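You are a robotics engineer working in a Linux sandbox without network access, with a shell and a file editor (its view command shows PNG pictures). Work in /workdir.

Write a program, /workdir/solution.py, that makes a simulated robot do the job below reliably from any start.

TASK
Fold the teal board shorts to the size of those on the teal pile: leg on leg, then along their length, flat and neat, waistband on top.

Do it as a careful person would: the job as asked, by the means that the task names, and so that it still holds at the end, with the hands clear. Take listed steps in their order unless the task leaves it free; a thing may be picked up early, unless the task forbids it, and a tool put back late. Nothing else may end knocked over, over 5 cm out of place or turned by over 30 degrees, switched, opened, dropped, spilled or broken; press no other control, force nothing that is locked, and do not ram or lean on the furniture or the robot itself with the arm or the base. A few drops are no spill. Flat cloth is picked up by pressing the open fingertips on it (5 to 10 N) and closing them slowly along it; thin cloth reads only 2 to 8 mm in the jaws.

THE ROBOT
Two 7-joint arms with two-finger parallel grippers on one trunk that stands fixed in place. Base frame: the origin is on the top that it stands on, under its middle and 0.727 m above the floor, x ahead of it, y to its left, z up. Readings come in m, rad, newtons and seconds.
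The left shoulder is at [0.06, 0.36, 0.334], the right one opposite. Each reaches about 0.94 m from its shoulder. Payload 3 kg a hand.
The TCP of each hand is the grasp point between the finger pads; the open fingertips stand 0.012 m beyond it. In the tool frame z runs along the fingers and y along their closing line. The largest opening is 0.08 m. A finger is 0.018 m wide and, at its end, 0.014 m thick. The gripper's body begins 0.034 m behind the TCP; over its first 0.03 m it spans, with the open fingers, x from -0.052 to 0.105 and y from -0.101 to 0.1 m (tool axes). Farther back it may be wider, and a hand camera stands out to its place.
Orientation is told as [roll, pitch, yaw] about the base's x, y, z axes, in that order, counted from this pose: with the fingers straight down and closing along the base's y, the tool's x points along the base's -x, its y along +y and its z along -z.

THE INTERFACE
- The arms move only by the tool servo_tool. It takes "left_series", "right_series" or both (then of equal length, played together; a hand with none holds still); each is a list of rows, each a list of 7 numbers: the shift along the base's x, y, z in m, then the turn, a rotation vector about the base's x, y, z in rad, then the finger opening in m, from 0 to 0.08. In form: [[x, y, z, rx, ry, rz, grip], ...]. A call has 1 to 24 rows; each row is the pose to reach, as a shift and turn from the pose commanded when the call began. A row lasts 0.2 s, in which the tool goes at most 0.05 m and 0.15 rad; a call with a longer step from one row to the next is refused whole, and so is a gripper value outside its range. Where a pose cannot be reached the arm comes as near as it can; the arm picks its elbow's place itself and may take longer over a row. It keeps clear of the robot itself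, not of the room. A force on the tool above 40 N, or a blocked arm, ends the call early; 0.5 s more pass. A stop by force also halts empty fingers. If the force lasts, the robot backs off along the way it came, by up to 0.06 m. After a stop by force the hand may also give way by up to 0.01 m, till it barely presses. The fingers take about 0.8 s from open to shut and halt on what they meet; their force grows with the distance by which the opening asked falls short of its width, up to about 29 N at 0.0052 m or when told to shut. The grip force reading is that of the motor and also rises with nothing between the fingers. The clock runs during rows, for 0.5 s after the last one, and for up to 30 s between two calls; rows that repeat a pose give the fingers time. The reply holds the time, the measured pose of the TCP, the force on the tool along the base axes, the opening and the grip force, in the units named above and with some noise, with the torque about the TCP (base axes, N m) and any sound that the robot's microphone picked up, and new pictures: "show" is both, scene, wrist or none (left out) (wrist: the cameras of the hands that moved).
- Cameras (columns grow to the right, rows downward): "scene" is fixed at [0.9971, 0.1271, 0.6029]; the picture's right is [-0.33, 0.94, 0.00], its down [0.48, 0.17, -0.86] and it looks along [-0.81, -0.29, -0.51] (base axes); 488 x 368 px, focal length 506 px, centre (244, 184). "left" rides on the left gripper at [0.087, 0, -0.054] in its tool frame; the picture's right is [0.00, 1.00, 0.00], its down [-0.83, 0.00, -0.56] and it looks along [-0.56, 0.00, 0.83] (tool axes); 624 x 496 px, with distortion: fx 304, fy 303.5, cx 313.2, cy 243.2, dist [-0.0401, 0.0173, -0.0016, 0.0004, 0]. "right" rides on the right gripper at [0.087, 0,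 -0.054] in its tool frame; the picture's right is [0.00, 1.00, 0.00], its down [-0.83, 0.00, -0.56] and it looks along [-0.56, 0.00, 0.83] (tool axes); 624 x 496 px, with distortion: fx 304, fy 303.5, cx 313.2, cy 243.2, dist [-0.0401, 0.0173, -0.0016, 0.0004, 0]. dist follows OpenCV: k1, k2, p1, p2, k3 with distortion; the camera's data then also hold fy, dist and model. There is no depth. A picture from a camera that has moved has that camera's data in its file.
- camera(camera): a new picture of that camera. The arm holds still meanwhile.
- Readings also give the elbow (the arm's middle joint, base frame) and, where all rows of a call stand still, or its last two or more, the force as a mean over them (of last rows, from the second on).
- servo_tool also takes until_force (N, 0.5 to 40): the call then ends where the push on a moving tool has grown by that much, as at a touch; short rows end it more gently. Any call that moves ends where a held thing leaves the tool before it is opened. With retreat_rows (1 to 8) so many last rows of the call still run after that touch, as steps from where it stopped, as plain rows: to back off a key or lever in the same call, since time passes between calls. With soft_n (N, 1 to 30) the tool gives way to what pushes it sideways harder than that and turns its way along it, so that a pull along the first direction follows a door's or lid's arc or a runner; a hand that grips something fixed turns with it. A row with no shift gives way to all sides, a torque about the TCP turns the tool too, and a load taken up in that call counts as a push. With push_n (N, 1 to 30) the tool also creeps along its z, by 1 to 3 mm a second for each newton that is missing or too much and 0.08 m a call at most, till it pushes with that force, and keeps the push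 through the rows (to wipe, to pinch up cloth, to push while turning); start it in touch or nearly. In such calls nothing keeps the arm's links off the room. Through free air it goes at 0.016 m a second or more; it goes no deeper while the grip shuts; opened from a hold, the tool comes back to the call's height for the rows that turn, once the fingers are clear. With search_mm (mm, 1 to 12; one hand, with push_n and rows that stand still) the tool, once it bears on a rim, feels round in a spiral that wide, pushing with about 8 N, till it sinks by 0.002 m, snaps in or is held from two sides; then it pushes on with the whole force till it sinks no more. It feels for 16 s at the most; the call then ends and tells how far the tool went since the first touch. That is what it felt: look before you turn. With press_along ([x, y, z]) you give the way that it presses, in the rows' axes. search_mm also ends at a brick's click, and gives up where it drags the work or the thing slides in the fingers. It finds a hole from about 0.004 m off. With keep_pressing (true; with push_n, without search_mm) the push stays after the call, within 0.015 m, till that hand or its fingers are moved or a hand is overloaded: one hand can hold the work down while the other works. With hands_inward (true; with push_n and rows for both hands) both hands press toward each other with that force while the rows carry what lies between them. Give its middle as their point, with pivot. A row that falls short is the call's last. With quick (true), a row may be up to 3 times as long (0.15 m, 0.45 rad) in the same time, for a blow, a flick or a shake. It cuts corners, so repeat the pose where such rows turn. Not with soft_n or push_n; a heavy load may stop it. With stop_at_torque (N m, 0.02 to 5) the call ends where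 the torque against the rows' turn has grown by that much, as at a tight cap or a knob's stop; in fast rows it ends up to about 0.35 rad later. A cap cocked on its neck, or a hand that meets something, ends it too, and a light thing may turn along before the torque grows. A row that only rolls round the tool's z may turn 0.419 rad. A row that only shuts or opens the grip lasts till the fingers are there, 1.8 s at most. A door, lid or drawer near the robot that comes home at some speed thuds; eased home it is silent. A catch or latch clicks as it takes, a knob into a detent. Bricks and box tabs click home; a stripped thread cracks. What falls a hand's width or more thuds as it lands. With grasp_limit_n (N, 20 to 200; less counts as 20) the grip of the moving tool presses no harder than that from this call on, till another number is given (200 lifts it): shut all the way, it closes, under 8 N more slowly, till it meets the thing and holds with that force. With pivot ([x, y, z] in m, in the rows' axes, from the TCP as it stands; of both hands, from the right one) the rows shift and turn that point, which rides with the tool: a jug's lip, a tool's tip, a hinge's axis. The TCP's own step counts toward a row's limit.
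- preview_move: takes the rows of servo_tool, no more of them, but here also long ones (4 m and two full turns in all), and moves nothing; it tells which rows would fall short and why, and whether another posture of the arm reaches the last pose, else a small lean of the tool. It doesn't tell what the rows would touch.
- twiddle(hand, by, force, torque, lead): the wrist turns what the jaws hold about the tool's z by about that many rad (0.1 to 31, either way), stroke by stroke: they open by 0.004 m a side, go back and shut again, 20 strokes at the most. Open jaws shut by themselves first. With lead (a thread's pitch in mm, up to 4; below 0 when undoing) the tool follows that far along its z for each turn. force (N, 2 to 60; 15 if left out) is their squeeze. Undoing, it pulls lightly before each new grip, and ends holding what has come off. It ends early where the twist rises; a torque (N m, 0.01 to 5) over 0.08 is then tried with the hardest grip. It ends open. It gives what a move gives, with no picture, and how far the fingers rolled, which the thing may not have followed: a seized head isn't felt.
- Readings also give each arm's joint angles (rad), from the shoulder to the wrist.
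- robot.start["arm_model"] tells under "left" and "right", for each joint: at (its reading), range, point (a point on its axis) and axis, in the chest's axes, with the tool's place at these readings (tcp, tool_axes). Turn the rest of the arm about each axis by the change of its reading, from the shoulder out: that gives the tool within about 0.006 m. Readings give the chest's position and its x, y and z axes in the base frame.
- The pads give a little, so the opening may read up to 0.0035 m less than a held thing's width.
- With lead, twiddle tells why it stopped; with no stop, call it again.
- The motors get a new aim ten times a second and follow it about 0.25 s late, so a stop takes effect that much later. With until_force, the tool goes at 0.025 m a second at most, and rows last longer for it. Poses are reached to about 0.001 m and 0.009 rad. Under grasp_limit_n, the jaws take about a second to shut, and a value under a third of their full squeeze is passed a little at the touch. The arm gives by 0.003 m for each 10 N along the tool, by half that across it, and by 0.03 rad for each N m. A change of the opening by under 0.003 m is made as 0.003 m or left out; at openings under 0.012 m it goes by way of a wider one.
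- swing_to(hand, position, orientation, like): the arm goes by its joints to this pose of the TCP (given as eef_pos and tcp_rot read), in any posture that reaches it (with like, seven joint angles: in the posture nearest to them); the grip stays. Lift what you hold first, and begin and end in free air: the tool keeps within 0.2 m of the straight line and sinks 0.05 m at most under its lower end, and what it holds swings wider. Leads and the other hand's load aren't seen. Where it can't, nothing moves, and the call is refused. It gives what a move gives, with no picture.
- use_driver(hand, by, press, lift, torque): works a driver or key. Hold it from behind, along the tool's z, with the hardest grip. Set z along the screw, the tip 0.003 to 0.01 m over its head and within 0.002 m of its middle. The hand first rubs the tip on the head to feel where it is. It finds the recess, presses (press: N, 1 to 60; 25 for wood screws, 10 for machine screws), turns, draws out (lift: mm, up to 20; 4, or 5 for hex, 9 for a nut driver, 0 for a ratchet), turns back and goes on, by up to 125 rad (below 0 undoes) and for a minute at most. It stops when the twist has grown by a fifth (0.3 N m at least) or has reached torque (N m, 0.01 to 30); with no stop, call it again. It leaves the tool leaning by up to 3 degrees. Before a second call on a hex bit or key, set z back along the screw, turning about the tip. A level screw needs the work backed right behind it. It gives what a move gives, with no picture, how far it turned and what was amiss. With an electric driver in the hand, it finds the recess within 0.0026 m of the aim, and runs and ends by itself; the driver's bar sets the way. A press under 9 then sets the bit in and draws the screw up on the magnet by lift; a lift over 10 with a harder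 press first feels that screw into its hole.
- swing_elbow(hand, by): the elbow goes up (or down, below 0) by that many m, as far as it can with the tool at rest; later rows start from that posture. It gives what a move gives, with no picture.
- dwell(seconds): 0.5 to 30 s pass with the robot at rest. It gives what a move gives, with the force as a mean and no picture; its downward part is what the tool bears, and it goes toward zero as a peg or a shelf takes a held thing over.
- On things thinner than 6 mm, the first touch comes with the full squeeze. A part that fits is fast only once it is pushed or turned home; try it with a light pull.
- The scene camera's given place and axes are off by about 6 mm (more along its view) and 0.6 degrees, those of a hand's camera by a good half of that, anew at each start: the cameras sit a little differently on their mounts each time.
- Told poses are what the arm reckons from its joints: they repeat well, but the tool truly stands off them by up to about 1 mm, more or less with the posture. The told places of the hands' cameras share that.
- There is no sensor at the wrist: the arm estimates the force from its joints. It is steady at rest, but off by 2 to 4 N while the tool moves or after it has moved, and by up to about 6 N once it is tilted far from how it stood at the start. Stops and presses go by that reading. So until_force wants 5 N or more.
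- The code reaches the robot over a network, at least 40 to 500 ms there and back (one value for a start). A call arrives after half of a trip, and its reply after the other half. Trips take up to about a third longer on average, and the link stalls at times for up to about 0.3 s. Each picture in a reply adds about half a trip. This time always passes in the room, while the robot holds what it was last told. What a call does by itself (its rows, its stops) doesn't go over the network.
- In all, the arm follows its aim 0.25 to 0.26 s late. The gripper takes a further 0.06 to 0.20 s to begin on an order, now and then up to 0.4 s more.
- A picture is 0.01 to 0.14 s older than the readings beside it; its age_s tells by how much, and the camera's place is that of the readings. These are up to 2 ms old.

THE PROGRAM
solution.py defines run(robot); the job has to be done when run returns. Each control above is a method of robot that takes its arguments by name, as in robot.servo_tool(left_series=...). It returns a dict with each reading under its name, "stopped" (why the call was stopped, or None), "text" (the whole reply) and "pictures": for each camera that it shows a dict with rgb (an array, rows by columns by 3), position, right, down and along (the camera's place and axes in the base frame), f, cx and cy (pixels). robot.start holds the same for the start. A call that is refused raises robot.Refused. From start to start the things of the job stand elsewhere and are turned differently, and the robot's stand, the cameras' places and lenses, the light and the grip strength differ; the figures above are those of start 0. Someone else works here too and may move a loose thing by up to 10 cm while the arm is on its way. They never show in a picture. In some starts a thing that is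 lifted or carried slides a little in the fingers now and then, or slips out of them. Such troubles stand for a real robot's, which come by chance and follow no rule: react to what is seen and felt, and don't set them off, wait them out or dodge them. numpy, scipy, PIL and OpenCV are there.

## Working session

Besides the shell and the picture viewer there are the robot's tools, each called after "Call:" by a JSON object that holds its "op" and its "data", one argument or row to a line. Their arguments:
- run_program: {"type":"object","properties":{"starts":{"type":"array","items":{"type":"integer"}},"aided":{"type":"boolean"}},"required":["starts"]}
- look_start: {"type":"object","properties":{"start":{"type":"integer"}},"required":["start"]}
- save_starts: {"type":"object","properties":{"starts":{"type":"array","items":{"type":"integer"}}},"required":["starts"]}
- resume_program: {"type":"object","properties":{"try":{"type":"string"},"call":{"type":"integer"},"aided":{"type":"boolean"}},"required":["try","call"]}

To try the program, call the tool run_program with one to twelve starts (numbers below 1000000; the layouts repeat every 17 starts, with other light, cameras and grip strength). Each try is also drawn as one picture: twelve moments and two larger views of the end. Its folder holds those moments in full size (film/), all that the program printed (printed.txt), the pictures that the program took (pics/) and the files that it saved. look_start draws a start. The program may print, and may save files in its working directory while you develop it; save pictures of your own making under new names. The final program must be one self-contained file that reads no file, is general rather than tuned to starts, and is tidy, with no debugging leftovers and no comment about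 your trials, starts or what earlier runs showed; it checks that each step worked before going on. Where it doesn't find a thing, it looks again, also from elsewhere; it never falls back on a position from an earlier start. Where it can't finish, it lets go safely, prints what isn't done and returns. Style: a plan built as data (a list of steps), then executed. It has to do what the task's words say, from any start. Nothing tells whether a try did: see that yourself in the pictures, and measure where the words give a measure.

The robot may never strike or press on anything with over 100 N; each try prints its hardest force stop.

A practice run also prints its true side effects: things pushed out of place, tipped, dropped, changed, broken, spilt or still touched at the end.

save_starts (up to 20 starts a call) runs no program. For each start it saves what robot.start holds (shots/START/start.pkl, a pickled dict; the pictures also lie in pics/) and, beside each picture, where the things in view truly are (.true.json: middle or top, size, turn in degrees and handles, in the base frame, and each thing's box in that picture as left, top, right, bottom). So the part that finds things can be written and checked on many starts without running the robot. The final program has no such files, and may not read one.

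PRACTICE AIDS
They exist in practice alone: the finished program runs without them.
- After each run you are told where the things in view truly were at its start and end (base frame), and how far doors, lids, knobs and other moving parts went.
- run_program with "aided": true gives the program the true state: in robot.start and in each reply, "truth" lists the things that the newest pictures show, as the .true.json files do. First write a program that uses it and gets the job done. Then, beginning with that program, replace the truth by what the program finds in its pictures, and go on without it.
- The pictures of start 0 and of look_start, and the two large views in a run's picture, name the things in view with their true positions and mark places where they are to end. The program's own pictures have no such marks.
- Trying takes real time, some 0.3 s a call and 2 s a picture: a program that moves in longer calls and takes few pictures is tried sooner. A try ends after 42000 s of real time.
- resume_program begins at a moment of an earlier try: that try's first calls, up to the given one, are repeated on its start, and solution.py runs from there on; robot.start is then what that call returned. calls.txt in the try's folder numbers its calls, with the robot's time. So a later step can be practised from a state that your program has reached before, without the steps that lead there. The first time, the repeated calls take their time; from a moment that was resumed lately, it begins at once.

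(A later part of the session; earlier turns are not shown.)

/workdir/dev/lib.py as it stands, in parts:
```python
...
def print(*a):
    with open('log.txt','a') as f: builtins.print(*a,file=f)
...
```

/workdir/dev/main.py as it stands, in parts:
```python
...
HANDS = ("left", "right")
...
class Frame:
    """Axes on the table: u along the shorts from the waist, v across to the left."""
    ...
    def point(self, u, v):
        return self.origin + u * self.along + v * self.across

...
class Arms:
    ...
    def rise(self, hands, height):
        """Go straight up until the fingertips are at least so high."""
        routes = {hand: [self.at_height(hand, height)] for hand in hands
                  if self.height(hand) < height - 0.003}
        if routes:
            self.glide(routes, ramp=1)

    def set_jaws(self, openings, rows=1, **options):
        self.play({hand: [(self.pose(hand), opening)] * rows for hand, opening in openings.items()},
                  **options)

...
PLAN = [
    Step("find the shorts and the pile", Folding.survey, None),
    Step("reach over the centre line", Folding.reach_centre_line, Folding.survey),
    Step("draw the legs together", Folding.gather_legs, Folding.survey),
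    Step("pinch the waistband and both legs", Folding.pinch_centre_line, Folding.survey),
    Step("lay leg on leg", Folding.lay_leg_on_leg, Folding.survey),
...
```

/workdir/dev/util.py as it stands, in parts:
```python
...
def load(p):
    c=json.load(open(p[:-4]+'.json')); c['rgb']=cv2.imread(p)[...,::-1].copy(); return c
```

View /workdir/runs/020_start2000/film.png

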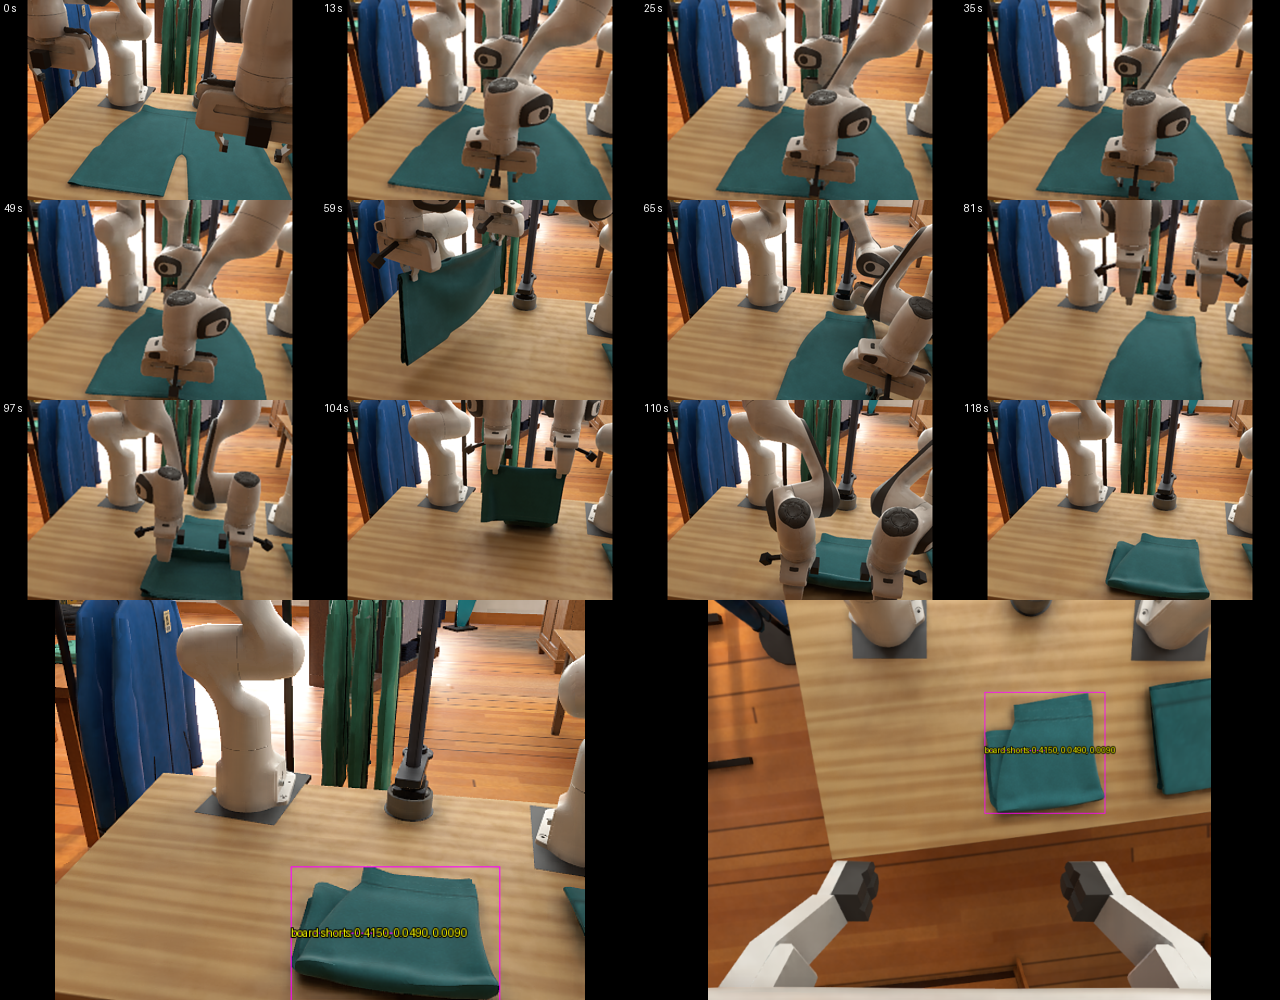

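View /workdir/pics/fin.png

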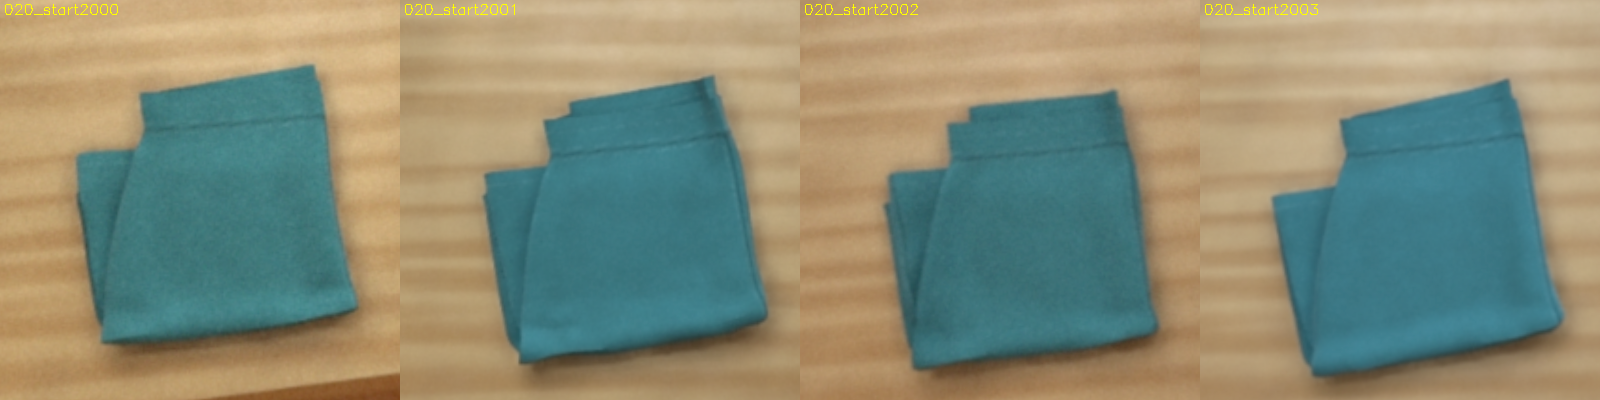

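View /workdir/pics/ends.png

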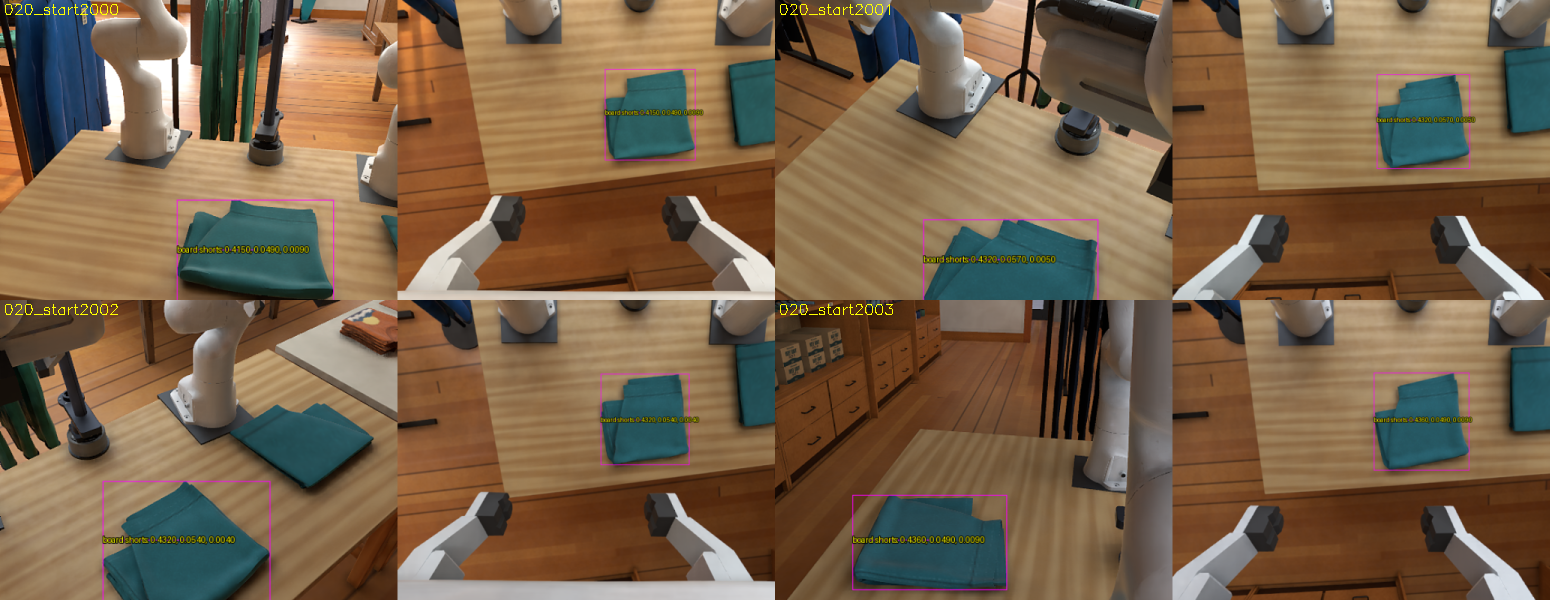

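```bash
cd /workdir && ls shots | head -30; for s in 0 1 2 3; do cat shots/$s/pics/*scene*.true.json | python3 -c "
import sys,json
d=json.load(sys.stdin)
for t in (d if isinstance(d,list) else d.get('things',d)):
    print(t)
"; done 2>&1 | cut -c1-500; cat dev/fin.py
```

```text
0
1
10
11
12
13
14
15
16
2
3
4
5
6
7
8
9
{'name': 'board shorts', 'centre': [0.334, -0.042, -0.004], 'corners': [[0.085, -0.226, 0.004], [0.559, -0.369, 0.0], [0.586, 0.265, 0.0], [0.102, 0.166, 0.0]], 'top_z': 0.012, 'own_corners': [[0.559, -0.369, 0.0], [0.586, 0.265, 0.0], [0.102, 0.166, 0.0], [0.085, -0.226, 0.004]], 'lies_open': 1.0, 'neck': [0.093, -0.032, -0.005], 'box': [48, 186, 458, 368]}
{'name': 'board shorts', 'centre': [0.327, -0.022, -0.004], 'corners': [[0.113, -0.246, 0.004], [0.604, -0.306, -0.001], [0.523, 0.323, -0.001], [0.062, 0.144, 0.0]], 'top_z': 0.011, 'own_corners': [[0.604, -0.306, -0.001], [0.523, 0.323, -0.001], [0.062, 0.144, 0.0], [0.113, -0.246, 0.004]], 'lies_open': 1.0, 'neck': [0.087, -0.053, -0.005], 'box': [20, 168, 402, 368]}
{'name': 'folded board shorts', 'centre': [0.313, 0.478, 0.017], 'size': [0.317, 0.278, 0.016], 'yaw': 99.0, 'tilt': 0, 'foot_top_z': [0.009, 0.025], 'box': [295, 169, 488, 262]}
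{'name': 'board shorts', 'centre': [0.347, -0.026, -0.002], 'corners': [[0.113, -0.229, 0.006], [0.596, -0.335, 0.002], [0.573, 0.299, 0.002], [0.099, 0.163, 0.003]], 'top_z': 0.014, 'own_corners': [[0.596, -0.335, 0.002], [0.573, 0.299, 0.002], [0.099, 0.163, 0.003], [0.113, -0.229, 0.006]], 'lies_open': 1.0, 'neck': [0.105, -0.035, -0.003], 'box': [70, 172, 411, 368]}
{'name': 'folded board shorts', 'centre': [0.349, 0.482, 0.02], 'size': [0.317, 0.278, 0.016], 'yaw': 89.0, 'tilt': 0, 'foot_top_z': [0.012, 0.028]}
{'name': 'folded board shorts', 'centre': [0.357, 0.491, 0.003], 'size': [0.317, 0.278, 0.016], 'yaw': 86.0, 'tilt': 0, 'foot_top_z': [-0.007, 0.014]}
{'name': 'board shorts', 'centre': [0.339, -0.033, -0.005], 'corners': [[0.083, -0.207, 0.003], [0.55, -0.369, -0.002], [0.602, 0.263, -0.002], [0.115, 0.185, -0.001]], 'top_z': 0.01, 'own_corners': [[0.55, -0.369, -0.002], [0.602, 0.263, -0.002], [0.115, 0.185, -0.001], [0.083, -0.207, 0.003]], 'lies_open': 1.0, 'neck': [0.098, -0.013, -0.006], 'box': [77, 171, 470, 368]}
# usage: fin.py RUN [idx]  rectified top views of the overlook pictures (idx -1 = final, 1 = halved)
import sys; sys.path.insert(0,'/workdir/dev')
from util import *
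idx=int(sys.argv[2]) if len(sys.argv)>2 else -1
ds=sorted(glob.glob('/workdir/runs/%s_*'%sys.argv[1]),key=lambda d:int(d.split('start')[1]))
ims=[]
for d in ds:
    ps=[p for p in sorted(glob.glob(d+'/pics/*_left.png')) if json.load(open(p[:-4]+'.json')).get('position',[0,0,0])[2]>0.6]
    try: p=ps[idx]
    except IndexError: continue
    m=top(load(p),0.015,0.0011,(0.17,0.61),(-0.2,0.24),False) if idx==-1 else top(load(p),0.01,0.0016,(0.03,0.67),(-0.2,0.225),False)
    m=np.clip((m/255.)**0.8*270,0,255).astype('u1')
    cv2.putText(m,d.split('/')[-1],(3,14),0,0.5,(255,255,0)); ims.append(m)
c=min(4 if idx==-1 else 6,len(ims))
while len(ims)%c: ims.append(ims[0]*0)
save('/workdir/pics/fin.png' if idx==-1 else '/workdir/pics/half.png',np.vstack([np.hstack(ims[i:i+c]) for i in range(0,len(ims),c)]))
```

```bash
cd /workdir && cat runs/020_start2002/log.txt | cut -c1-210
```

```text
STEP 0 find the shorts and the pile call 0
glide<overlook<search t=2 | l [0.49  0.171 0.559] F[ 1 -1  0] o79.9 g0 | r [ 0.489 -0.17   0.56 ] F[ 0 -1 -1] o79.9 g0 
   T [[0.622, -0.242, 0.001], [0.542, 0.387, 0.001], [0.081, 0.209, 0.001], [0.131, -0.181, 0.005]] [0.106, 0.012, -0.004] 0.013 1.0
STEP 1 reach over the centre line call 3
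glide<pass_midway<reach_centre_line t=6 | l [0.5   0.17  0.273] F[-1  0  1] o79.9 g0 | r [ 0.28  -0.11   0.272] F[ 0  0 -1] o50.0 g0 
glide<hover<reach_centre_line t=10 | l [0.538 0.06  0.212] F[-2  1  0] o79.9 g0 | r [0.15  0.012 0.212] F[0 1 1] o50.0 g0 
   gap [0.006 0.059] table 0.0
   edge [0.583 0.016] [1.  0.1] 2
   edge [0.57  0.126] [1.  0.1] 1
   edge [0.126 0.208] [-0.1  1. ] 4
   edge [ 0.174 -0.183] [ 0.1 -1. ] -14
   edge [0.11  0.008] [-1.  -0.1] -4
glide<hover<reach_centre_line t=12 | l [0.539 0.064 0.047] F[0 1 1] o79.9 g0 | r [0.15  0.017 0.046] F[0 1 0] o50.0 g0 
   gap [0.0065 0.054 ] table 0.0
   edge [0.583 0.017] [1.  0.1] 4
   edge [0.57  0.126] [1.  0.1] 4
STEP 2 draw the legs together call 9
glide<hover<gather_legs t=14 | l [0.539 0.064 0.047] F[0 1 1] o79.9 g0 | r [0.151 0.017 0.047] F[0 1 0] o50.0 g0 
press<gather_legs<act t=18 | l [0.54  0.063 0.01 ] F[-1  0  2] o79.9 g0 | r [0.151 0.017 0.047] F[0 1 0] o50.0 g0 stopped in row 13 (left hand): the force on the tool changed by as muc
set_jaws<press<gather_legs t=19 | l [0.54  0.063 0.009] F[-3  0  7] o79.9 g0 | r [0.151 0.017 0.047] F[0 1 0] o50.0 g0 
   gap [0.0025 0.058 ] table -0.0046
stroke<gather_legs<act t=22 | l [0.54  0.062 0.009] F[-2 -1  9] o19.3 g1 | r [0.151 0.017 0.047] F[0 1 0] o50.0 g0 
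glide<rise<gather_legs t=24 | l [0.539 0.064 0.021] F[-1  1  0] o18.5 g0 | r [0.151 0.017 0.047] F[-1  1  0] o50.0 g0 
glide<hover<gather_legs t=25 | l [0.54  0.06  0.026] F[-2  2  0] o79.9 g0 | r [0.151 0.017 0.047] F[-1  1  0] o50.0 g0 
press<gather_legs<act t=28 | l [0.541 0.06  0.01 ] F[-2  0  2] o79.9 g0 | r [0.151 0.017 0.047] F[0 1 0] o50.0 g0 stopped in row 10 (left hand): the force on the tool changed by as muc
set_jaws<press<gather_legs t=29 | l [0.541 0.06  0.009] F[-1 -2  7] o79.9 g0 | r [0.151 0.017 0.047] F[-1  1  0] o50.0 g0 
   gap [0.001 0.003] table -0.0046
STEP 3 pinch the waistband and both legs call 19
   edge [0.111 0.012] [-1.  -0.1] -7
press<stroke<pinch t=33 | l [0.541 0.06  0.01 ] F[0 0 2] o79.9 g0 | r [0.151 0.018 0.01 ] F[ 0 -1  2] o50.0 g0 stopped in row 10 (right hand): the force on the tool changed by as mu
set_jaws<press<stroke t=34 | l [0.541 0.06  0.009] F[-4  0  9] o79.9 g0 | r [0.151 0.017 0.01 ] F[ 0 -1  6] o50.0 g0 
stroke<pinch<pinch_centre_line t=40 | l [0.541 0.06  0.01 ] F[0 0 7] o13.9 g3 | r [0.151 0.018 0.01 ] F[ 0 -2  8] o14.4 g2 
set_jaws<pinch<pinch_centre_line t=46 | l [0.541 0.059 0.009] F[-2  1  8] o6.1 g5 | r [0.151 0.017 0.01 ] F[1 0 9] o7.4 g5 
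set_jaws<pinch<pinch_centre_line t=48 | l [0.54  0.059 0.01 ] F[-1  1 -1] o9.5 g0 | r [0.152 0.017 0.011] F[ 0 -1  1] o10.6 g0 
set_jaws<pinch<pinch_centre_line t=50 | l [0.54  0.058 0.011] F[-2  0  1] o4.1 g20 | r [0.152 0.018 0.012] F[ 1 -1  1] o5.2 g20 
glide<rise<pinch t=51 | l [0.54  0.06  0.024] F[-3  0 -2] o4.1 g20 | r [0.151 0.018 0.026] F[ 2  0 -2] o5.2 g20 
STEP 4 lay leg on leg call 27
glide<carry<c t=56 | l [ 0.517 -0.25   0.298] F[-1  2 -1] o4.1 g20 | r [ 0.151 -0.11   0.298] F[ 1  0 -1] o5.2 g20 
   T [[0.575, -0.292, 0.047], [0.582, -0.253, 0.031], [0.132, -0.072, 0.108], [0.117, -0.129, 0.111]] [0.11, -0.099, 0.3] 0.306 0.13
glide<carry<c t=62 | l [0.541 0.16  0.03 ] F[-1 -2 -1] o4.1 g20 | r [0.152 0.12  0.029] F[ 0 -2  1] o5.0 g20 
   T [[0.634, -0.068, 0.021], [0.625, -0.074, -0.004], [0.138, -0.051, -0.004], [0.145, -0.058, 0.017]] [0.11, 0.115, 0.031] 0.041 0.47
glide<let_go<lay_leg_on_leg t=64 | l [0.539 0.175 0.031] F[ 1 -1 -1] o44.5 g0 | r [0.15  0.128 0.029] F[ 0 -2  0] o45.2 g0 
glide<rise<let_go t=66 | l [0.539 0.175 0.126] F[ 0 -1  0] o44.5 g0 | r [0.15  0.128 0.128] F[-2  0 -1] o45.2 g0 
STEP 5 check the first fold call 37
glide<pass_midway<overlook t=70 | l [0.5   0.17  0.268] F[-1  0 -1] o79.9 g0 | r [ 0.28  -0.11   0.267] F[-1  1  1] o79.9 g0 
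   T [[0.634, -0.071, 0.021], [0.625, -0.074, -0.004], [0.138, -0.051, -0.004], [0.144, -0.058, 0.016]] [0.107, 0.13, 0.008] 0.03 0.49
glide<overlook<search t=73 | l [0.49 0.17 0.56] F[ 0  0 -1] o79.9 g0 | r [ 0.49 -0.17  0.56] F[-1  1  0] o79.9 g0 
   T [[0.634, -0.071, 0.021], [0.625, -0.074, -0.004], [0.138, -0.051, -0.004], [0.144, -0.058, 0.016]] [0.107, 0.13, 0.008] 0.03 0.49
STEP 6 reach over the second fold line call 41
glide<hover<hover_side_by_side t=77 | l [0.383 0.136 0.228] F[ 0 -2  0] o72.0 g0 | r [ 0.408 -0.053  0.227] F[0 0 0] o72.0 g0 
   edge [0.128 0.031] [-1.  -0.1] -5
glide<hover<hover_side_by_side t=80 | l [0.381 0.137 0.042] F[-1  0  2] o72.0 g0 | r [ 0.409 -0.053  0.042] F[-1  0  0] o72.0 g0 
   edge [0.378 0.166] [-0.1  1. ] 8
   edge [ 0.414 -0.093] [ 0.1 -1. ] -3
glide<hover<hover_side_by_side t=81 | l [0.382 0.144 0.043] F[-1 -2  0] o72.0 g0 | r [ 0.408 -0.05   0.042] F[-1  0  0] o72.0 g0 
STEP 7 pinch both ends of that line call 47
press<stroke<pinch t=84 | l [0.382 0.144 0.012] F[-1  0  4] o71.8 g0 | r [ 0.408 -0.05   0.042] F[-1  1  0] o72.0 g0 stopped in row 9 (left hand): the force on the tool changed by as much
press<stroke<pinch t=87 | l [0.382 0.144 0.013] F[-1  0  2] o71.8 g0 | r [ 0.409 -0.05   0.012] F[-1  0  4] o72.0 g0 stopped in row 9 (right hand): the force on the tool changed by as muc
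set_jaws<press<stroke t=88 | l [0.382 0.144 0.012] F[-2  0  7] o71.8 g0 | r [ 0.409 -0.05   0.011] F[-2 -2 10] o72.0 g0 
stroke<pinch<pinch_cross_line t=94 | l [0.382 0.144 0.012] F[-2 -1  9] o16.0 g7 | r [ 0.409 -0.05   0.011] F[-2  0  8] o14.9 g4 
set_jaws<pinch<pinch_cross_line t=96 | l [0.382 0.144 0.014] F[-1  2 15] o11.2 g20 | r [ 0.409 -0.05   0.011] F[-1  0  7] o12.2 g18 
glide<rise<pinch t=98 | l [0.382 0.144 0.025] F[-1 -1 -1] o7.6 g16 | r [ 0.408 -0.05   0.026] F[-1  2 -1] o6.8 g7 
STEP 8 lay the waist on the legs call 53
glide<carry<c t=101 | l [0.214 0.121 0.235] F[ 0 -2 -2] o7.6 g15 | r [ 0.241 -0.074  0.236] F[ 1  0 -2] o6.5 g6 
   T [[0.321, -0.114, 0.043], [0.287, -0.109, 0.023], [0.187, -0.038, -0.005], [0.188, -0.056, 0.0]] [0.139, 0.13, 0.002] 0.249 0.11
glide<carry<c t=106 | l [0.515 0.163 0.035] F[-2 -2  0] o7.6 g15 | r [ 0.542 -0.031  0.035] F[-2  1  0] o6.8 g6 
   T [[0.393, -0.112, -0.004], [0.356, -0.101, 0.009], [0.28, -0.018, -0.003], [0.304, -0.037, 0.02]] [0.264, 0.148, 0.018] 0.047 0.29
glide<let_go<lay_waist_on_legs t=108 | l [0.535 0.166 0.034] F[-1 -1 -1] o45.5 g0 | r [ 0.562 -0.028  0.034] F[-2  1  0] o44.8 g0 
glide<rise<let_go t=110 | l [0.535 0.166 0.128] F[ 1 -2  0] o45.5 g0 | r [ 0.562 -0.028  0.128] F[-1  0  1] o44.8 g0 
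STEP 9 match the size of the pile call 63
glide<overlook<search t=113 | l [0.49 0.17 0.56] F[ 0 -1 -1] o79.9 g0 | r [ 0.489 -0.17   0.56 ] F[ 0  0 -1] o79.7 g0 
   T [[0.394, -0.112, -0.004], [0.357, -0.1, 0.009], [0.281, -0.018, -0.003], [0.302, -0.037, 0.012]] [0.265, 0.149, 0.018] 0.034 0.31
```

```bash
cd /workdir && cat dev/offs.py; for r in 016 017 019; do python3 dev/offs.py $r; done; python3 dev/summ.py 019; cat dev/var.py; for f in e1 e2 e3 e4 e5 e6 e7 e8 x1 x2; do echo "== $f"; head -c 600 dev/$f.py; done
```

```text
import sys,glob,re,numpy as np
for d in sorted(glob.glob('/workdir/runs/%s_*'%sys.argv[1]),key=lambda d:int(d.split('start')[1])):
    L=open(d+'/log.txt').read().split('\n'); out=[]
    a=np.radians(7); R=np.array([[np.cos(a),np.sin(a),0],[-np.sin(a),np.cos(a),0],[0,0,1]])
    for p,l in zip(L,L[1:]):
        if l.startswith('   T') and (p.startswith('glide<overlook') or (p.startswith('glide<carry') and float(re.search(r'l \[\s*\S+\s+\S+\s+([\d.]+)',p)[1])>0.1)):
            m=re.match(r'   T (\[\[.*\]\]) (\[.*\]) (\S+) (\S+)',l); c=np.array(eval(m[1]))
            if float(m[4])<0.9:
                k=[0,2] if 'carry' in p else [0,1]
                out.append(('up' if 'carry' in p else 'flat')+' h%+3.0f,%+3.0f w%+3.0f,%+3.0f'%(*(1e3*R@(c[0]-c[1]))[k],*(1e3*R@(c[3]-c[2]))[k]))
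    print('%3s'%d.split('start')[1],' | '.join(out))
  3 up h-15, -1 w-16, +5 | flat h +0,-14 w +2,-13 | up h+28,+20 w-11, +6 | flat h+39,-31 w+10,-22
  4 up h -9,+14 w-17, +2 | flat h+11, -7 w +5,-11 | up h+32,+16 w +1, +6 | flat h+26,-17 w+17,-19
  5 up h-10, +2 w-19,-11 | flat h+13,-13 w +6,-25 | flat h -0,-25 w+10,-29 | up h+36,+24 w +1, +5 | flat h+39,-26 w +9,-28
  6 up h-18, -1 w-21, +2 | flat h +3,-15 w +0, -8 | up h+45,+11 w-20, +5 | flat h+35,-13 w +6, -9
  8 up h-15, +0 w-16, +5 | flat h -2,-18 w +2,-12 | up h+26,+22 w-14, +6 | flat h+30,-20 w +9,-18
  9 up h-17, +0 w-28, +2 | flat h +1,-14 w +1, -9 | flat h -1,-16 w +6,-11 | flat h -6,-12 w +6,-11 | up h+53,+30 w -4, +7 | flat h+54, +7 w +4,-13
 11 up h-15, +0 w-21, +2 | flat h +2,-13 w +0, -8 | up h+35,+14 w -2, +5 | flat h+29,-16 w+18,-21
 12 up h -9, +0 w-13, +2 | flat h +1, -7 w +2, -5 | up h+30, +4 w-10, +8 | flat h+19, -3 w +1, -2
 13 up h-10, +0 w-12, +1 | flat h +3, -7 w +3, -6 | up h+32, +3 w -9, +6 | flat h+21, -9 w +2, -4
 14 up h-11, +3 w-14, +4 | flat h +3, -7 w +2, -6 | up h+24, +4 w-13, +6 | flat h+19, -4 w +7, -8
 15 up h -9, -1 w-12, +5 | flat h +1,-14 w +2,-10 | up h+27, +4 w -9, +7 | flat h+18,-11 w +1, -6
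 16 up h-23,-13 w-26, +2 | flat h -4,-20 w -6, -6 | up h +8,+20 w-22, +5 | flat h+36,-33 w -2, -7
 20 up h -2,+19 w-19, +2 | flat h+20, +5 w +9,-10 | up h+21, -9 w-20,+19 | flat h+24,+12 w+13,-19
 22 up h-19, -3 w-22,+22 | flat h -8,-15 w -5, +4 | up h+22,+16 w-17, +3 | flat h+32,-12 w -0, -3
 26 up h -8, +1 w-14, +2 | flat h +2, -6 w +2, -8 | up h+29, +4 w-13, +4 | flat h+16, -6 w +2, -7
 33 up h-21,+12 w-24,+24 | flat h -4, +2 w -2,+13 | up h+46,+29 w-16, +8 | flat h+49, -4 w +2,+17
1000 up h-10,+17 w-11, +4 | flat h +9, +7 w +8, -8 | up h+33,+10 w-13, +5 | flat h+23, -9 w+12,-13
1001 
1002 up h -9,+17 w-17, +3 | flat h+12, +6 w +6, -9 | up h+40,+12 w-20,+14 | flat h+32,-12 w+11,-10
1003 up h -8,+14 w-14, +5 | flat h +9, +1 w +8,-12 | up h+28, +0 w +0, +8 | flat h+18, -3 w+15,-15
1004 up h-25,+11 w-21,+26 | flat h -7, +2 w -3,+15 | up h+35,+22 w-16, +5 | flat h+43, -9 w +6, +6
1005 up h-11,+14 w-12, +5 | flat h +8, -1 w +7,-14 | up h+38, +4 w +1, +5 | flat h+21, -8 w+15,-19
1006 up h-17, +0 w-26, +2 | flat h +0,-15 w -2, -8 | up h+43,+11 w-22, +4 | flat h+28,-23 w -2, -8
1007 up h-22, +4 w-25,+16 | flat h -3, -4 w -3, +8 | up h+38,+20 w-23, +6 | flat h+39,-12 w -2,+13
1008 up h -3,+21 w-19, +2 | flat h+22, +5 w+12,-10 | up h+26, -7 w +3,+12 | flat h+12,+13 w+19,-17
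1009 up h-14,+12 w-21,+20 | flat h +3, +4 w +4, -0 | up h+24, +5 w -2,+10 | flat h+23, -1 w +8, +0
1010 up h-10, +0 w-16, +5 | flat h +1,-14 w +3, -7 | up h+31, +5 w-19, +7 | flat h+21,-12 w +2, -3
1011 up h-11, +5 w-14, +2 | flat h +2, -6 w +3, -7 | up h+25, +4 w-14, +4 | flat h+20, -9 w -0, -3
1000 hem 25 waist 17 top 30 | P 7.4(17)/5.5(19) 7.3/5.4 7.2/5.3 P 8.4(19)/11.5(20) 8.3/11.5 8.2/11.5
1001 hem 38 waist 6 top 38 | P 3.6(40)/5.0(40) 3.6/5.0 3.6/4.7 P 8.6(34)/7.9(39) 8.6/7.9 7.9/7.6 NOTE stops so far: 1, the hardest at 49 N NOTE stops so far: 1, the hardest at 49 N NOTE stops so far: 1, the hardest at 49 N NOTE stops so far: 1, the hardest at 49 N NOTE stops so far: 1, the hardest at 49 N NOTE stops so far: 1, the hardest at 49 N NOTE stops so far: 1, the hardest at 49 N NOTE stops so far: 1, the hardest at 49 N NOTE stops so far: 1, the hardest at 49 N NOTE stops so far: 1, the hardest at 49 N NOTE stops so far: 1, the hardest at 49 N NOTE stops so far: 1, the hardest at 49 N NOTE stops so far: 1, the hardest at 49 N NOTE stops so far: 1, the hardest at 49 N NOTE stops so far: 1, the hardest at 49 N NOTE stops so far: 1, the hardest at 49 N NOTE stops so far: 1, the hardest at 49 N NOTE stops so far: 1, the hardest at 49 N NOTE stops so far: 1, the hardest at 49 N NOTE stops so far: 1, the hardest at 49 N NOTE stops so far: 1, the hardest at 49 N NOTE stops so far: 1, the hardest at 49 N NOTE stops so far: 1, the hardest at 49 N
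1002 hem 34 waist 15 top 39 | P 4.0(26)/5.5(19) 4.0/5.5 4.0/5.3 P 7.8(23)/7.3(16) 7.8/7.3 7.8/7.1
1003 hem 18 waist 21 top 36 | P 4.1(29)/5.4(21) 4.1/5.4 4.1/5.4 P 8.2(18)/7.7(20) 8.2/7.7 8.0/7.7
1004 hem 44 waist 9 top 37 | P 6.5(41)/4.9(41) 6.5/4.9 6.2/4.9 P 7.8(37)/7.8(14) 7.8/7.8 7.8/7.8
1005 hem 23 waist 24 top 33 | P 4.0(29)/5.5(24) 4.0/5.5 4.0/5.3 P 7.5(22)/7.5(16) 7.5/7.5 7.4/7.5
1006 hem 36 waist 8 top 34 | P 3.8(32)/5.4(32) 3.8/5.4 3.8/5.1 P 8.0(14)/7.7(21) 8.0/7.7 7.7/7.7
1007 hem 41 waist 14 top 38 | P 6.1(5)/5.3(42) 4.4/5.1 4.4/5.1 P 8.0(11)/7.8(39) 8.0/7.8 7.8/7.8
1008 hem 17 waist 26 top 39 | P 4.4(29)/4.8(43) 4.4/4.8 4.4/4.8 P 7.8(35)/7.0(15) 7.4/7.0 6.7/7.0
1009 hem 23 waist 8 top 33 | P 4.1(24)/7.2(12) 4.1/6.7 4.1/6.2 P 9.1(24)/6.7(17) 9.1/6.7 8.6/6.7
1010 hem 24 waist 4 top 39 | P 3.9(24)/5.2(19) 3.9/5.2 3.9/5.2 P 7.8(26)/8.6(17) 7.8/8.6 7.8/8.6
1011 hem 22 waist 3 top 33 | P 3.9(28)/5.1(34) 3.9/5.1 3.9/5.1 P 7.8(29)/8.0(34) 7.8/8.0 7.6/8.0
_run2=run
def run(robot):
    global PRESS_N
    import os
    k=int(os.getcwd().split('start')[-1])
    PRESS_N=(8.0,11.0)[k%2]
    _run2(robot)
== e1
def run(robot):
    import os
    print(os.getcwd(), os.listdir('.'))
    b=Bot(robot); b.st()
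    print(robot.start.get('truth'))
    t=time.time()
    r=b.go(left=([0.42,0.17,0.45],deg(0,34,0)),right=([0.42,-0.17,0.45],deg(0,34,0)),show='both'); b.st(); print(r['text']); print(time.time()-t)
    print(r.get('truth'))
    p=b.pos('left'); r0=b.rot('left')
    for q,R in [([0.12,0.16,0.01],deg(0,0,0)),([0.12,0.16,0.01],deg(0,0,90)),([0.12,0.08,0.01],deg(0,0,-90))]:
        r=robot.preview_move(left_series=[[*(np.array(q)-p),*(R*r0.inv()).as_rotvec(),0.08]]); print(r)
    b.go(left=([0.54,0.22,== e2
def run(robot):
    b=Bot(robot)
    b.go(left=([0.5,0.3,0.25],deg(0,0,-90)),right=([0.28,0.0,0.2],deg(0,0,90))); b.st()
    def pv(h,q,R,tag):
        p=b.pos(h); r0=b.rot(h)
        r=robot.preview_move(**{h+'_series':[[*(np.array(q)-p),*(R*r0.inv()).as_rotvec(),0.04]]}); print(h[0],q,tag,r['text'].replace('hand would fall short: row 1 (row 1: ','').replace('(1 is at the shoulder)','')[:150])
    for yaw in (90,180):
        for y in (0.15,0.18,0.21,0.24):
            pv('right',[0.11,y,0.01],deg(0,0,yaw),yaw)
    for x in (0.08,0.10,0.12,0.14,0.16):
        for z in (0.01,0.15):
           == e3
def run(robot):
    b=Bot(robot); c=tr(robot.start); F=Frame(c); t=time.time()
    g=0.045; uw,vw,uh,vh=0.055,0.183,0.435,0.298
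    b.go(left=(F.p(uh,vh,0.15),F.r(-20,-90),g),right=(F.p(uw+0.12,0.05,0.15),F.r(0,90),g))
    b.go(left=(F.p(uh,vh,0.035),),right=(F.p(uw,vw,0.035),)); b.st()
    U=F.R.apply([1,0,0])
    pinch(b,{'left':-U*g/2,'right':U*g/2},show='wrist')
    uw+=g/2; uh-=g/2
    def to(fv,fz,d,ll,lr,dz=0.01,**k):
        r=b.go(left=(F.p(uh,d+vh*fv,dz+vh*fz),F.r(ll,-90)),right=(F.p(uw,d+vw*fv,dz+vw*fz),F.r(lr,90)),step=0.03,show='both',**k); b.st(); return tr(r)
    c=to(0.8,0.9,0,== e4
def run(robot):
    b=Bot(robot); c=tr(robot.start); F=Frame(c); t=time.time()
    U=F.R.apply([1,0,0]); V=F.R.apply([0,1,0]); S={'left':1,'right':-1}; I={'left':1,'right':0}
    def at(h,du,dv,z): 
        p=c[I[h]]+U*du+V*dv*S[h]; p[2]=z; return p
    b.go(**{h:(at(h,0,0.05,0.02),F.r(0,0),0.02) for h in S})
    b.go(**{h:(b.pos(h)-[0,0,0.05],) for h in S},until_force=6)
    r=b.go(**{h:(None,) for h in S},nmin=3,push_n=7,show='wrist'); b.st('table'); c=tr(r)
    b.go(**{h:(b.pos(h)+[0,0,0.03],) for h in S})
    for E in [{'left':(0.012,0.025),'right':(0.018,0.03)},{'left':(0.024,0.035),'righ== e5
def run(robot):
    b=Bot(robot); c=tr(robot.start); F=Frame(c); t=time.time()
    two=abs(F.th)>3
    uw,uh=0.035,(0.43 if two else 0.262)
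    b.go(left=(F.p(0.45,0.1,0.15),F.r(0,-100),0.08 if two else 0.05),right=(F.p(0.2,-0.15,0.15),F.r(0,100),0.05))
    b.go(left=(F.p(uh,0,0.025),F.r(0,-180)),right=(F.p(uw+0.05,0,0.08),F.r(0,180))); b.st()
    if two:
        b.go(left=(b.pos('left')-[0,0,0.05],),until_force=6)
        b.go(left=(None,),nmin=2,push_n=7,show='wrist')
        b.go(left=(None,None,0.025),nmin=6,push_n=7,show='wrist')
        b.go(left=(F.p(uh,0,0.025),))
    b.go(left=(None,N== e6
def run(robot):
    b=Bot(robot); c=tr(robot.start); F=Frame(c); t=time.time()
    uw,uh=0.035,0.435
    b.go(left=(F.p(0.45,0.1,0.15),F.r(0,-100),0.08),right=(F.p(0.2,-0.15,0.15),F.r(0,100),0.05),astep=0.145)
    b.go(left=(F.p(uh,0,0.025),F.r(0,-180)),right=(F.p(uw+0.05,0,0.08),F.r(0,180)),astep=0.145)
    b.go(left=(b.pos('left')-[0,0,0.05],),until_force=6)
    b.go(left=(None,),nmin=2,push_n=7)
    b.go(left=(None,None,0.022),nmin=6,push_n=7)
    b.go(left=(F.p(uh,0,0.025),))
    b.go(left=(None,None,0.065),right=(F.p(uw,0,0.025),),nmin=3)
    pinch(b,{'left':0,'right':0},show='wrist')
   == e7
def run(robot):
    b=Bot(robot)
    b.go(left=([0.53,0.1,0.15],deg(0,0,-100)),right=([0.3,-0.15,0.15],deg(0,0,100)),astep=0.145)
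    b.go(left=([0.52,0.0,0.1],deg(0,0,-180),0),right=([0.18,0,0.12],deg(0,0,180),0),astep=0.145)
    b.go(right=([0.125,0,0.1],))
    D=0.39
    for x0 in (0.10,0.115,0.13,0.15):
      for pitch in (0,8,15):
        for (ya,yb,l) in ((-0.14,0.12,-20),(-0.17,0.14,-10)):
          W={'left':[],'right':[]}
          for yw,yh,z,ll in [(0,0,0.01,0),(0,0,0.3,0),(ya,-0.26,0.3,0),(ya+0.03,-0.1,0.22,0),(-0.02,0,0.16,0),(yb,0.19,0.03,l)]:
            dx=np.sqrt(D*D-(yh-yw)**== e8
def run(robot):
    b=Bot(robot); b.floor=0.0; b.st('start')
    def hold(g,n=2,**k):
        b.last=robot.servo_tool(left_series=[[0,0,0,0,0,0,g]]*n,**k); b.st(str((g,k,b.last['stopped'])))
    hold(0)
    hold(0,grasp_limit_n=200)
    hold(0,grasp_limit_n=30)
    hold(0,grasp_limit_n=200)
    hold(0.002)
    hold(0)
    hold(0.012,push_n=7)
    hold(0,4,push_n=7)
    hold(0)
== x1

def run(robot):
    a=Arms(robot); a.table=-0.0052
    for l,r in ((0.05,0.04),(0.037,0.031),(0.025,0.022),(0.014,0.014)):
        a.stroke({'left':l,'right':r}); a.picture('left')
    a.set_jaws({h:0.0 for h in HANDS}); a.picture('left')
    for d in (0.02,0.05,0.09):
        a.rise(HANDS,d); a.picture('left')
== x2

def _off(a,tag):
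    r=a.robot.camera(camera='right'); l=a.reading
    t=[t for t in r['truth'] if t['name']=='board shorts'][0]; c=np.array(t['own_corners'])
    print(tag,'hem top/bottom x %.0f %.0f  dy %.0f | waist %.0f %.0f |'%(1e3*c[0,0],1e3*c[1,0],1e3*(c[0,1]-c[1,1]),1e3*c[3,0],1e3*c[2,0]),*['z%.1f F%.0f o%.1f g%.0f'%(1e3*a.height(h),l[h+'_force'][2],1e3*a.opening(h),l[h+'_grip_force']) for h in HANDS],(l['stopped'] or '')[:70])
def run(robot):
    job,i=_restore(robot,STATE); a=job.arms
    a.press(HANDS); a.set_jaws(dict(a.grip),rows=3,push_n=N); _off(a,'pressed')
    o=a.grip['left']
```

```bash
cd /workdir && cat > dev/var2.py <<'E'

_run2=run
def run(robot):
    import os
    k=int(os.getcwd().split('start')[-1])%10
    once=[True]
    def patch(goal,after=None,before=None):
        i=[s.goal for s in PLAN].index(goal); old=PLAN[i].action
        def act(job):
            first=once[0]; once[0]=False
            if first and before: before(job)
            old(job)
            if first and after: after(job)
        PLAN[:]=[s._replace(action=act if s.action is old else s.action,retry_from=act if s.retry_from is old else s.retry_from) for s in PLAN]
    def off(du,dv):
        def f(job):
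            F=job.shorts.frame; job.shorts=job.shorts._replace(frame=Frame(F.point(du,dv),F.along))
        return f
    def off2(job):
        F=job.halved; d=0.05*F.along+0.04*F.across; job.halved=Frame(F.origin+d,F.along)
        for h in HANDS: job.spots[h]=job.spots[h]+d
    def drop(hand):
        def f(job):
            a=job.arms; a.rise(HANDS,0.06); a.set_jaws({hand:0.04},rows=3); a.rise([hand],0.09); a.set_jaws({hand:0.0})
        return f
    if k==0: patch("find the shorts and the pile",off(0.06,0))
    if k==1: patch("find the shorts and the pile",off(0,0.08))
    if k==2: patch("find the shorts and the pile",off(0.014,-0.013))
    if k==3: patch("check the first fold",off2)
    if k==4: patch("lay leg on leg",before=drop('left'))
    if k==5: patch("lay the waist on the legs",before=drop('right'))
    _run2(robot)
E
cat dev/main.py dev/trace.py dev/var2.py > solution.py && python3 -c "import solution"
```

```text
(no output)
```

Call:
{"op": "run_program", "data": {
  "starts": [2010,2011,2012,2013,2014,2015],
  "aided": true
}}

```text
start 2010: the program ran to its end; ended at 133 s after 76 calls; force stops 0; side effects: none; picture: runs/021_start2010/film.png
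truly, at the start (base frame, m): board shorts middle [0.329, -0.013, 0.001], its own corners (two of the hem, then the upper outer ends) [[0.589, -0.313, 0.005], [0.544, 0.32, 0.005], [0.074, 0.168, 0.005], [0.102, -0.224, 0.009]], the middle of its top edge [0.088, -0.03, 0.0], 100% lying open
truly, at the end (base frame, m): board shorts middle [0.409, 0.046, 0.008], its own corners (two of the hem, then the upper outer ends) [[0.363, -0.123, 0.0], [0.328, -0.109, 0.014], [0.263, -0.026, 0.0], [0.27, -0.032, 0.027]], the middle of its top edge [0.24, 0.153, 0.008], 31% lying open
could not reach over the centre line: the shorts are not where they were seen
folded to 0.276 x 0.288 m; the pile measures 0.279 x 0.306 m

start 2011: the program ran to its end; ended at 135 s after 74 calls; force stops 0; side effects: none; picture: runs/021_start2011/film.png
truly, at the start (base frame, m): board shorts middle [0.339, 0.0, -0.006], its own corners (two of the hem, then the upper outer ends) [[0.584, -0.311, -0.002], [0.569, 0.323, -0.002], [0.093, 0.193, -0.001], [0.102, -0.2, 0.002]], the middle of its top edge [0.097, -0.005, -0.007], 100% lying open
truly, at the end (base frame, m): board shorts middle [0.426, 0.048, 0.002], its own corners (two of the hem, then the upper outer ends) [[0.387, -0.122, -0.007], [0.356, -0.106, 0.004], [0.279, -0.029, -0.006], [0.287, -0.034, 0.02]], the middle of its top edge [0.251, 0.149, 0.002], 31% lying open
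could not reach over the centre line: the legs are not where they were seen
folded to 0.285 x 0.297 m; the pile measures 0.280 x 0.304 m

start 2012: the program ran to its end; ended at 109 s after 66 calls; force stops 0; side effects: none; picture: runs/021_start2012/film.png
truly, at the start (base frame, m): board shorts middle [0.348, 0.019, -0.005], its own corners (two of the hem, then the upper outer ends) [[0.631, -0.259, -0.001], [0.535, 0.368, -0.001], [0.079, 0.178, 0.0], [0.139, -0.21, 0.004]], the middle of its top edge [0.109, -0.018, -0.006], 100% lying open
truly, at the end (base frame, m): board shorts middle [0.441, 0.065, 0.002], its own corners (two of the hem, then the upper outer ends) [[0.41, -0.113, -0.006], [0.391, -0.115, 0.007], [0.296, -0.014, -0.004], [0.304, -0.02, 0.012]], the middle of its top edge [0.271, 0.165, 0.015], 31% lying open
folded to 0.280 x 0.298 m; the pile measures 0.280 x 0.306 m

start 2013: the program ran to its end; ended at 120 s after 72 calls; force stops 0; side effects: none; picture: runs/021_start2013/film.png
truly, at the start (base frame, m): board shorts middle [0.318, 0.008, -0.003], its own corners (two of the hem, then the upper outer ends) [[0.608, -0.263, 0.0], [0.498, 0.362, 0.0], [0.046, 0.161, 0.001], [0.115, -0.225, 0.005]], the middle of its top edge [0.08, -0.034, -0.004], 100% lying open; folded board shorts middle [0.308, 0.545, 0.018], turned 100.0 degrees
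truly, at the end (base frame, m): board shorts middle [0.408, 0.056, 0.003], its own corners (two of the hem, then the upper outer ends) [[0.354, -0.115, -0.005], [0.333, -0.114, 0.007], [0.271, -0.025, -0.004], [0.271, -0.028, 0.011]], the middle of its top edge [0.243, 0.164, 0.002], 30% lying open
could not reach over the second fold line: the shorts are not where they were seen
folded to 0.272 x 0.296 m; the pile measures 0.277 x 0.304 m

start 2014: the program ran to its end; ended at 80 s after 52 calls; force stops 0; side effects: none; picture: runs/021_start2014/film.png
truly, at the start (base frame, m): board shorts middle [0.313, 0.028, 0.001], its own corners (two of the hem, then the upper outer ends) [[0.58, -0.266, 0.005], [0.52, 0.366, 0.005], [0.054, 0.202, 0.005], [0.092, -0.189, 0.009]], the middle of its top edge [0.073, 0.005, 0.0], 100% lying open; folded board shorts middle [0.326, 0.552, 0.023], turned 90.0 degrees; folded board shorts middle [0.334, 0.557, 0.006], turned 87.0 degrees
truly, at the end (base frame, m): board shorts middle [0.192, -0.081, 0.017], its own corners (two of the hem, then the upper outer ends) [[0.432, -0.175, 0.005], [0.226, 0.199, 0.004], [0.05, -0.107, 0.0], [0.035, -0.108, 0.002]], the middle of its top edge [0.052, -0.068, 0.034], 45% lying open
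could not lay leg on leg: the cloth slipped out of the left hand
could not find the shorts and the pile: could not make out the spread shorts and the pile
not done: find the shorts and the pile; reach over the centre line; draw the legs together; pinch the waistband and both legs; lay leg on leg; check the first fold; reach over the second fold line; pinch both ends of that line; lay the waist on the legs; match the size of the pile

start 2015: the program ran to its end; ended at 111 s after 66 calls; force stops 0; side effects: none; picture: runs/021_start2015/film.png
truly, at the start (base frame, m): board shorts middle [0.339, -0.016, -0.005], its own corners (two of the hem, then the upper outer ends) [[0.582, -0.329, -0.001], [0.572, 0.305, -0.001], [0.094, 0.179, -0.001], [0.101, -0.214, 0.003]], the middle of its top edge [0.097, -0.019, -0.006], 100% lying open
truly, at the end (base frame, m): board shorts middle [0.207, 0.095, 0.021], its own corners (two of the hem, then the upper outer ends) [[0.372, 0.093, -0.001], [0.363, 0.087, -0.006], [0.205, 0.005, -0.006], [0.223, -0.002, 0.0]], the middle of its top edge [0.077, 0.126, 0.001], 15% lying open
could not lay the waist on the legs: the cloth slipped out of the right hand
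could not check the first fold: the legs do not lie flat on each other
not done: check the first fold; reach over the second fold line; pinch both ends of that line; lay the waist on the legs; match the size of the pile
```

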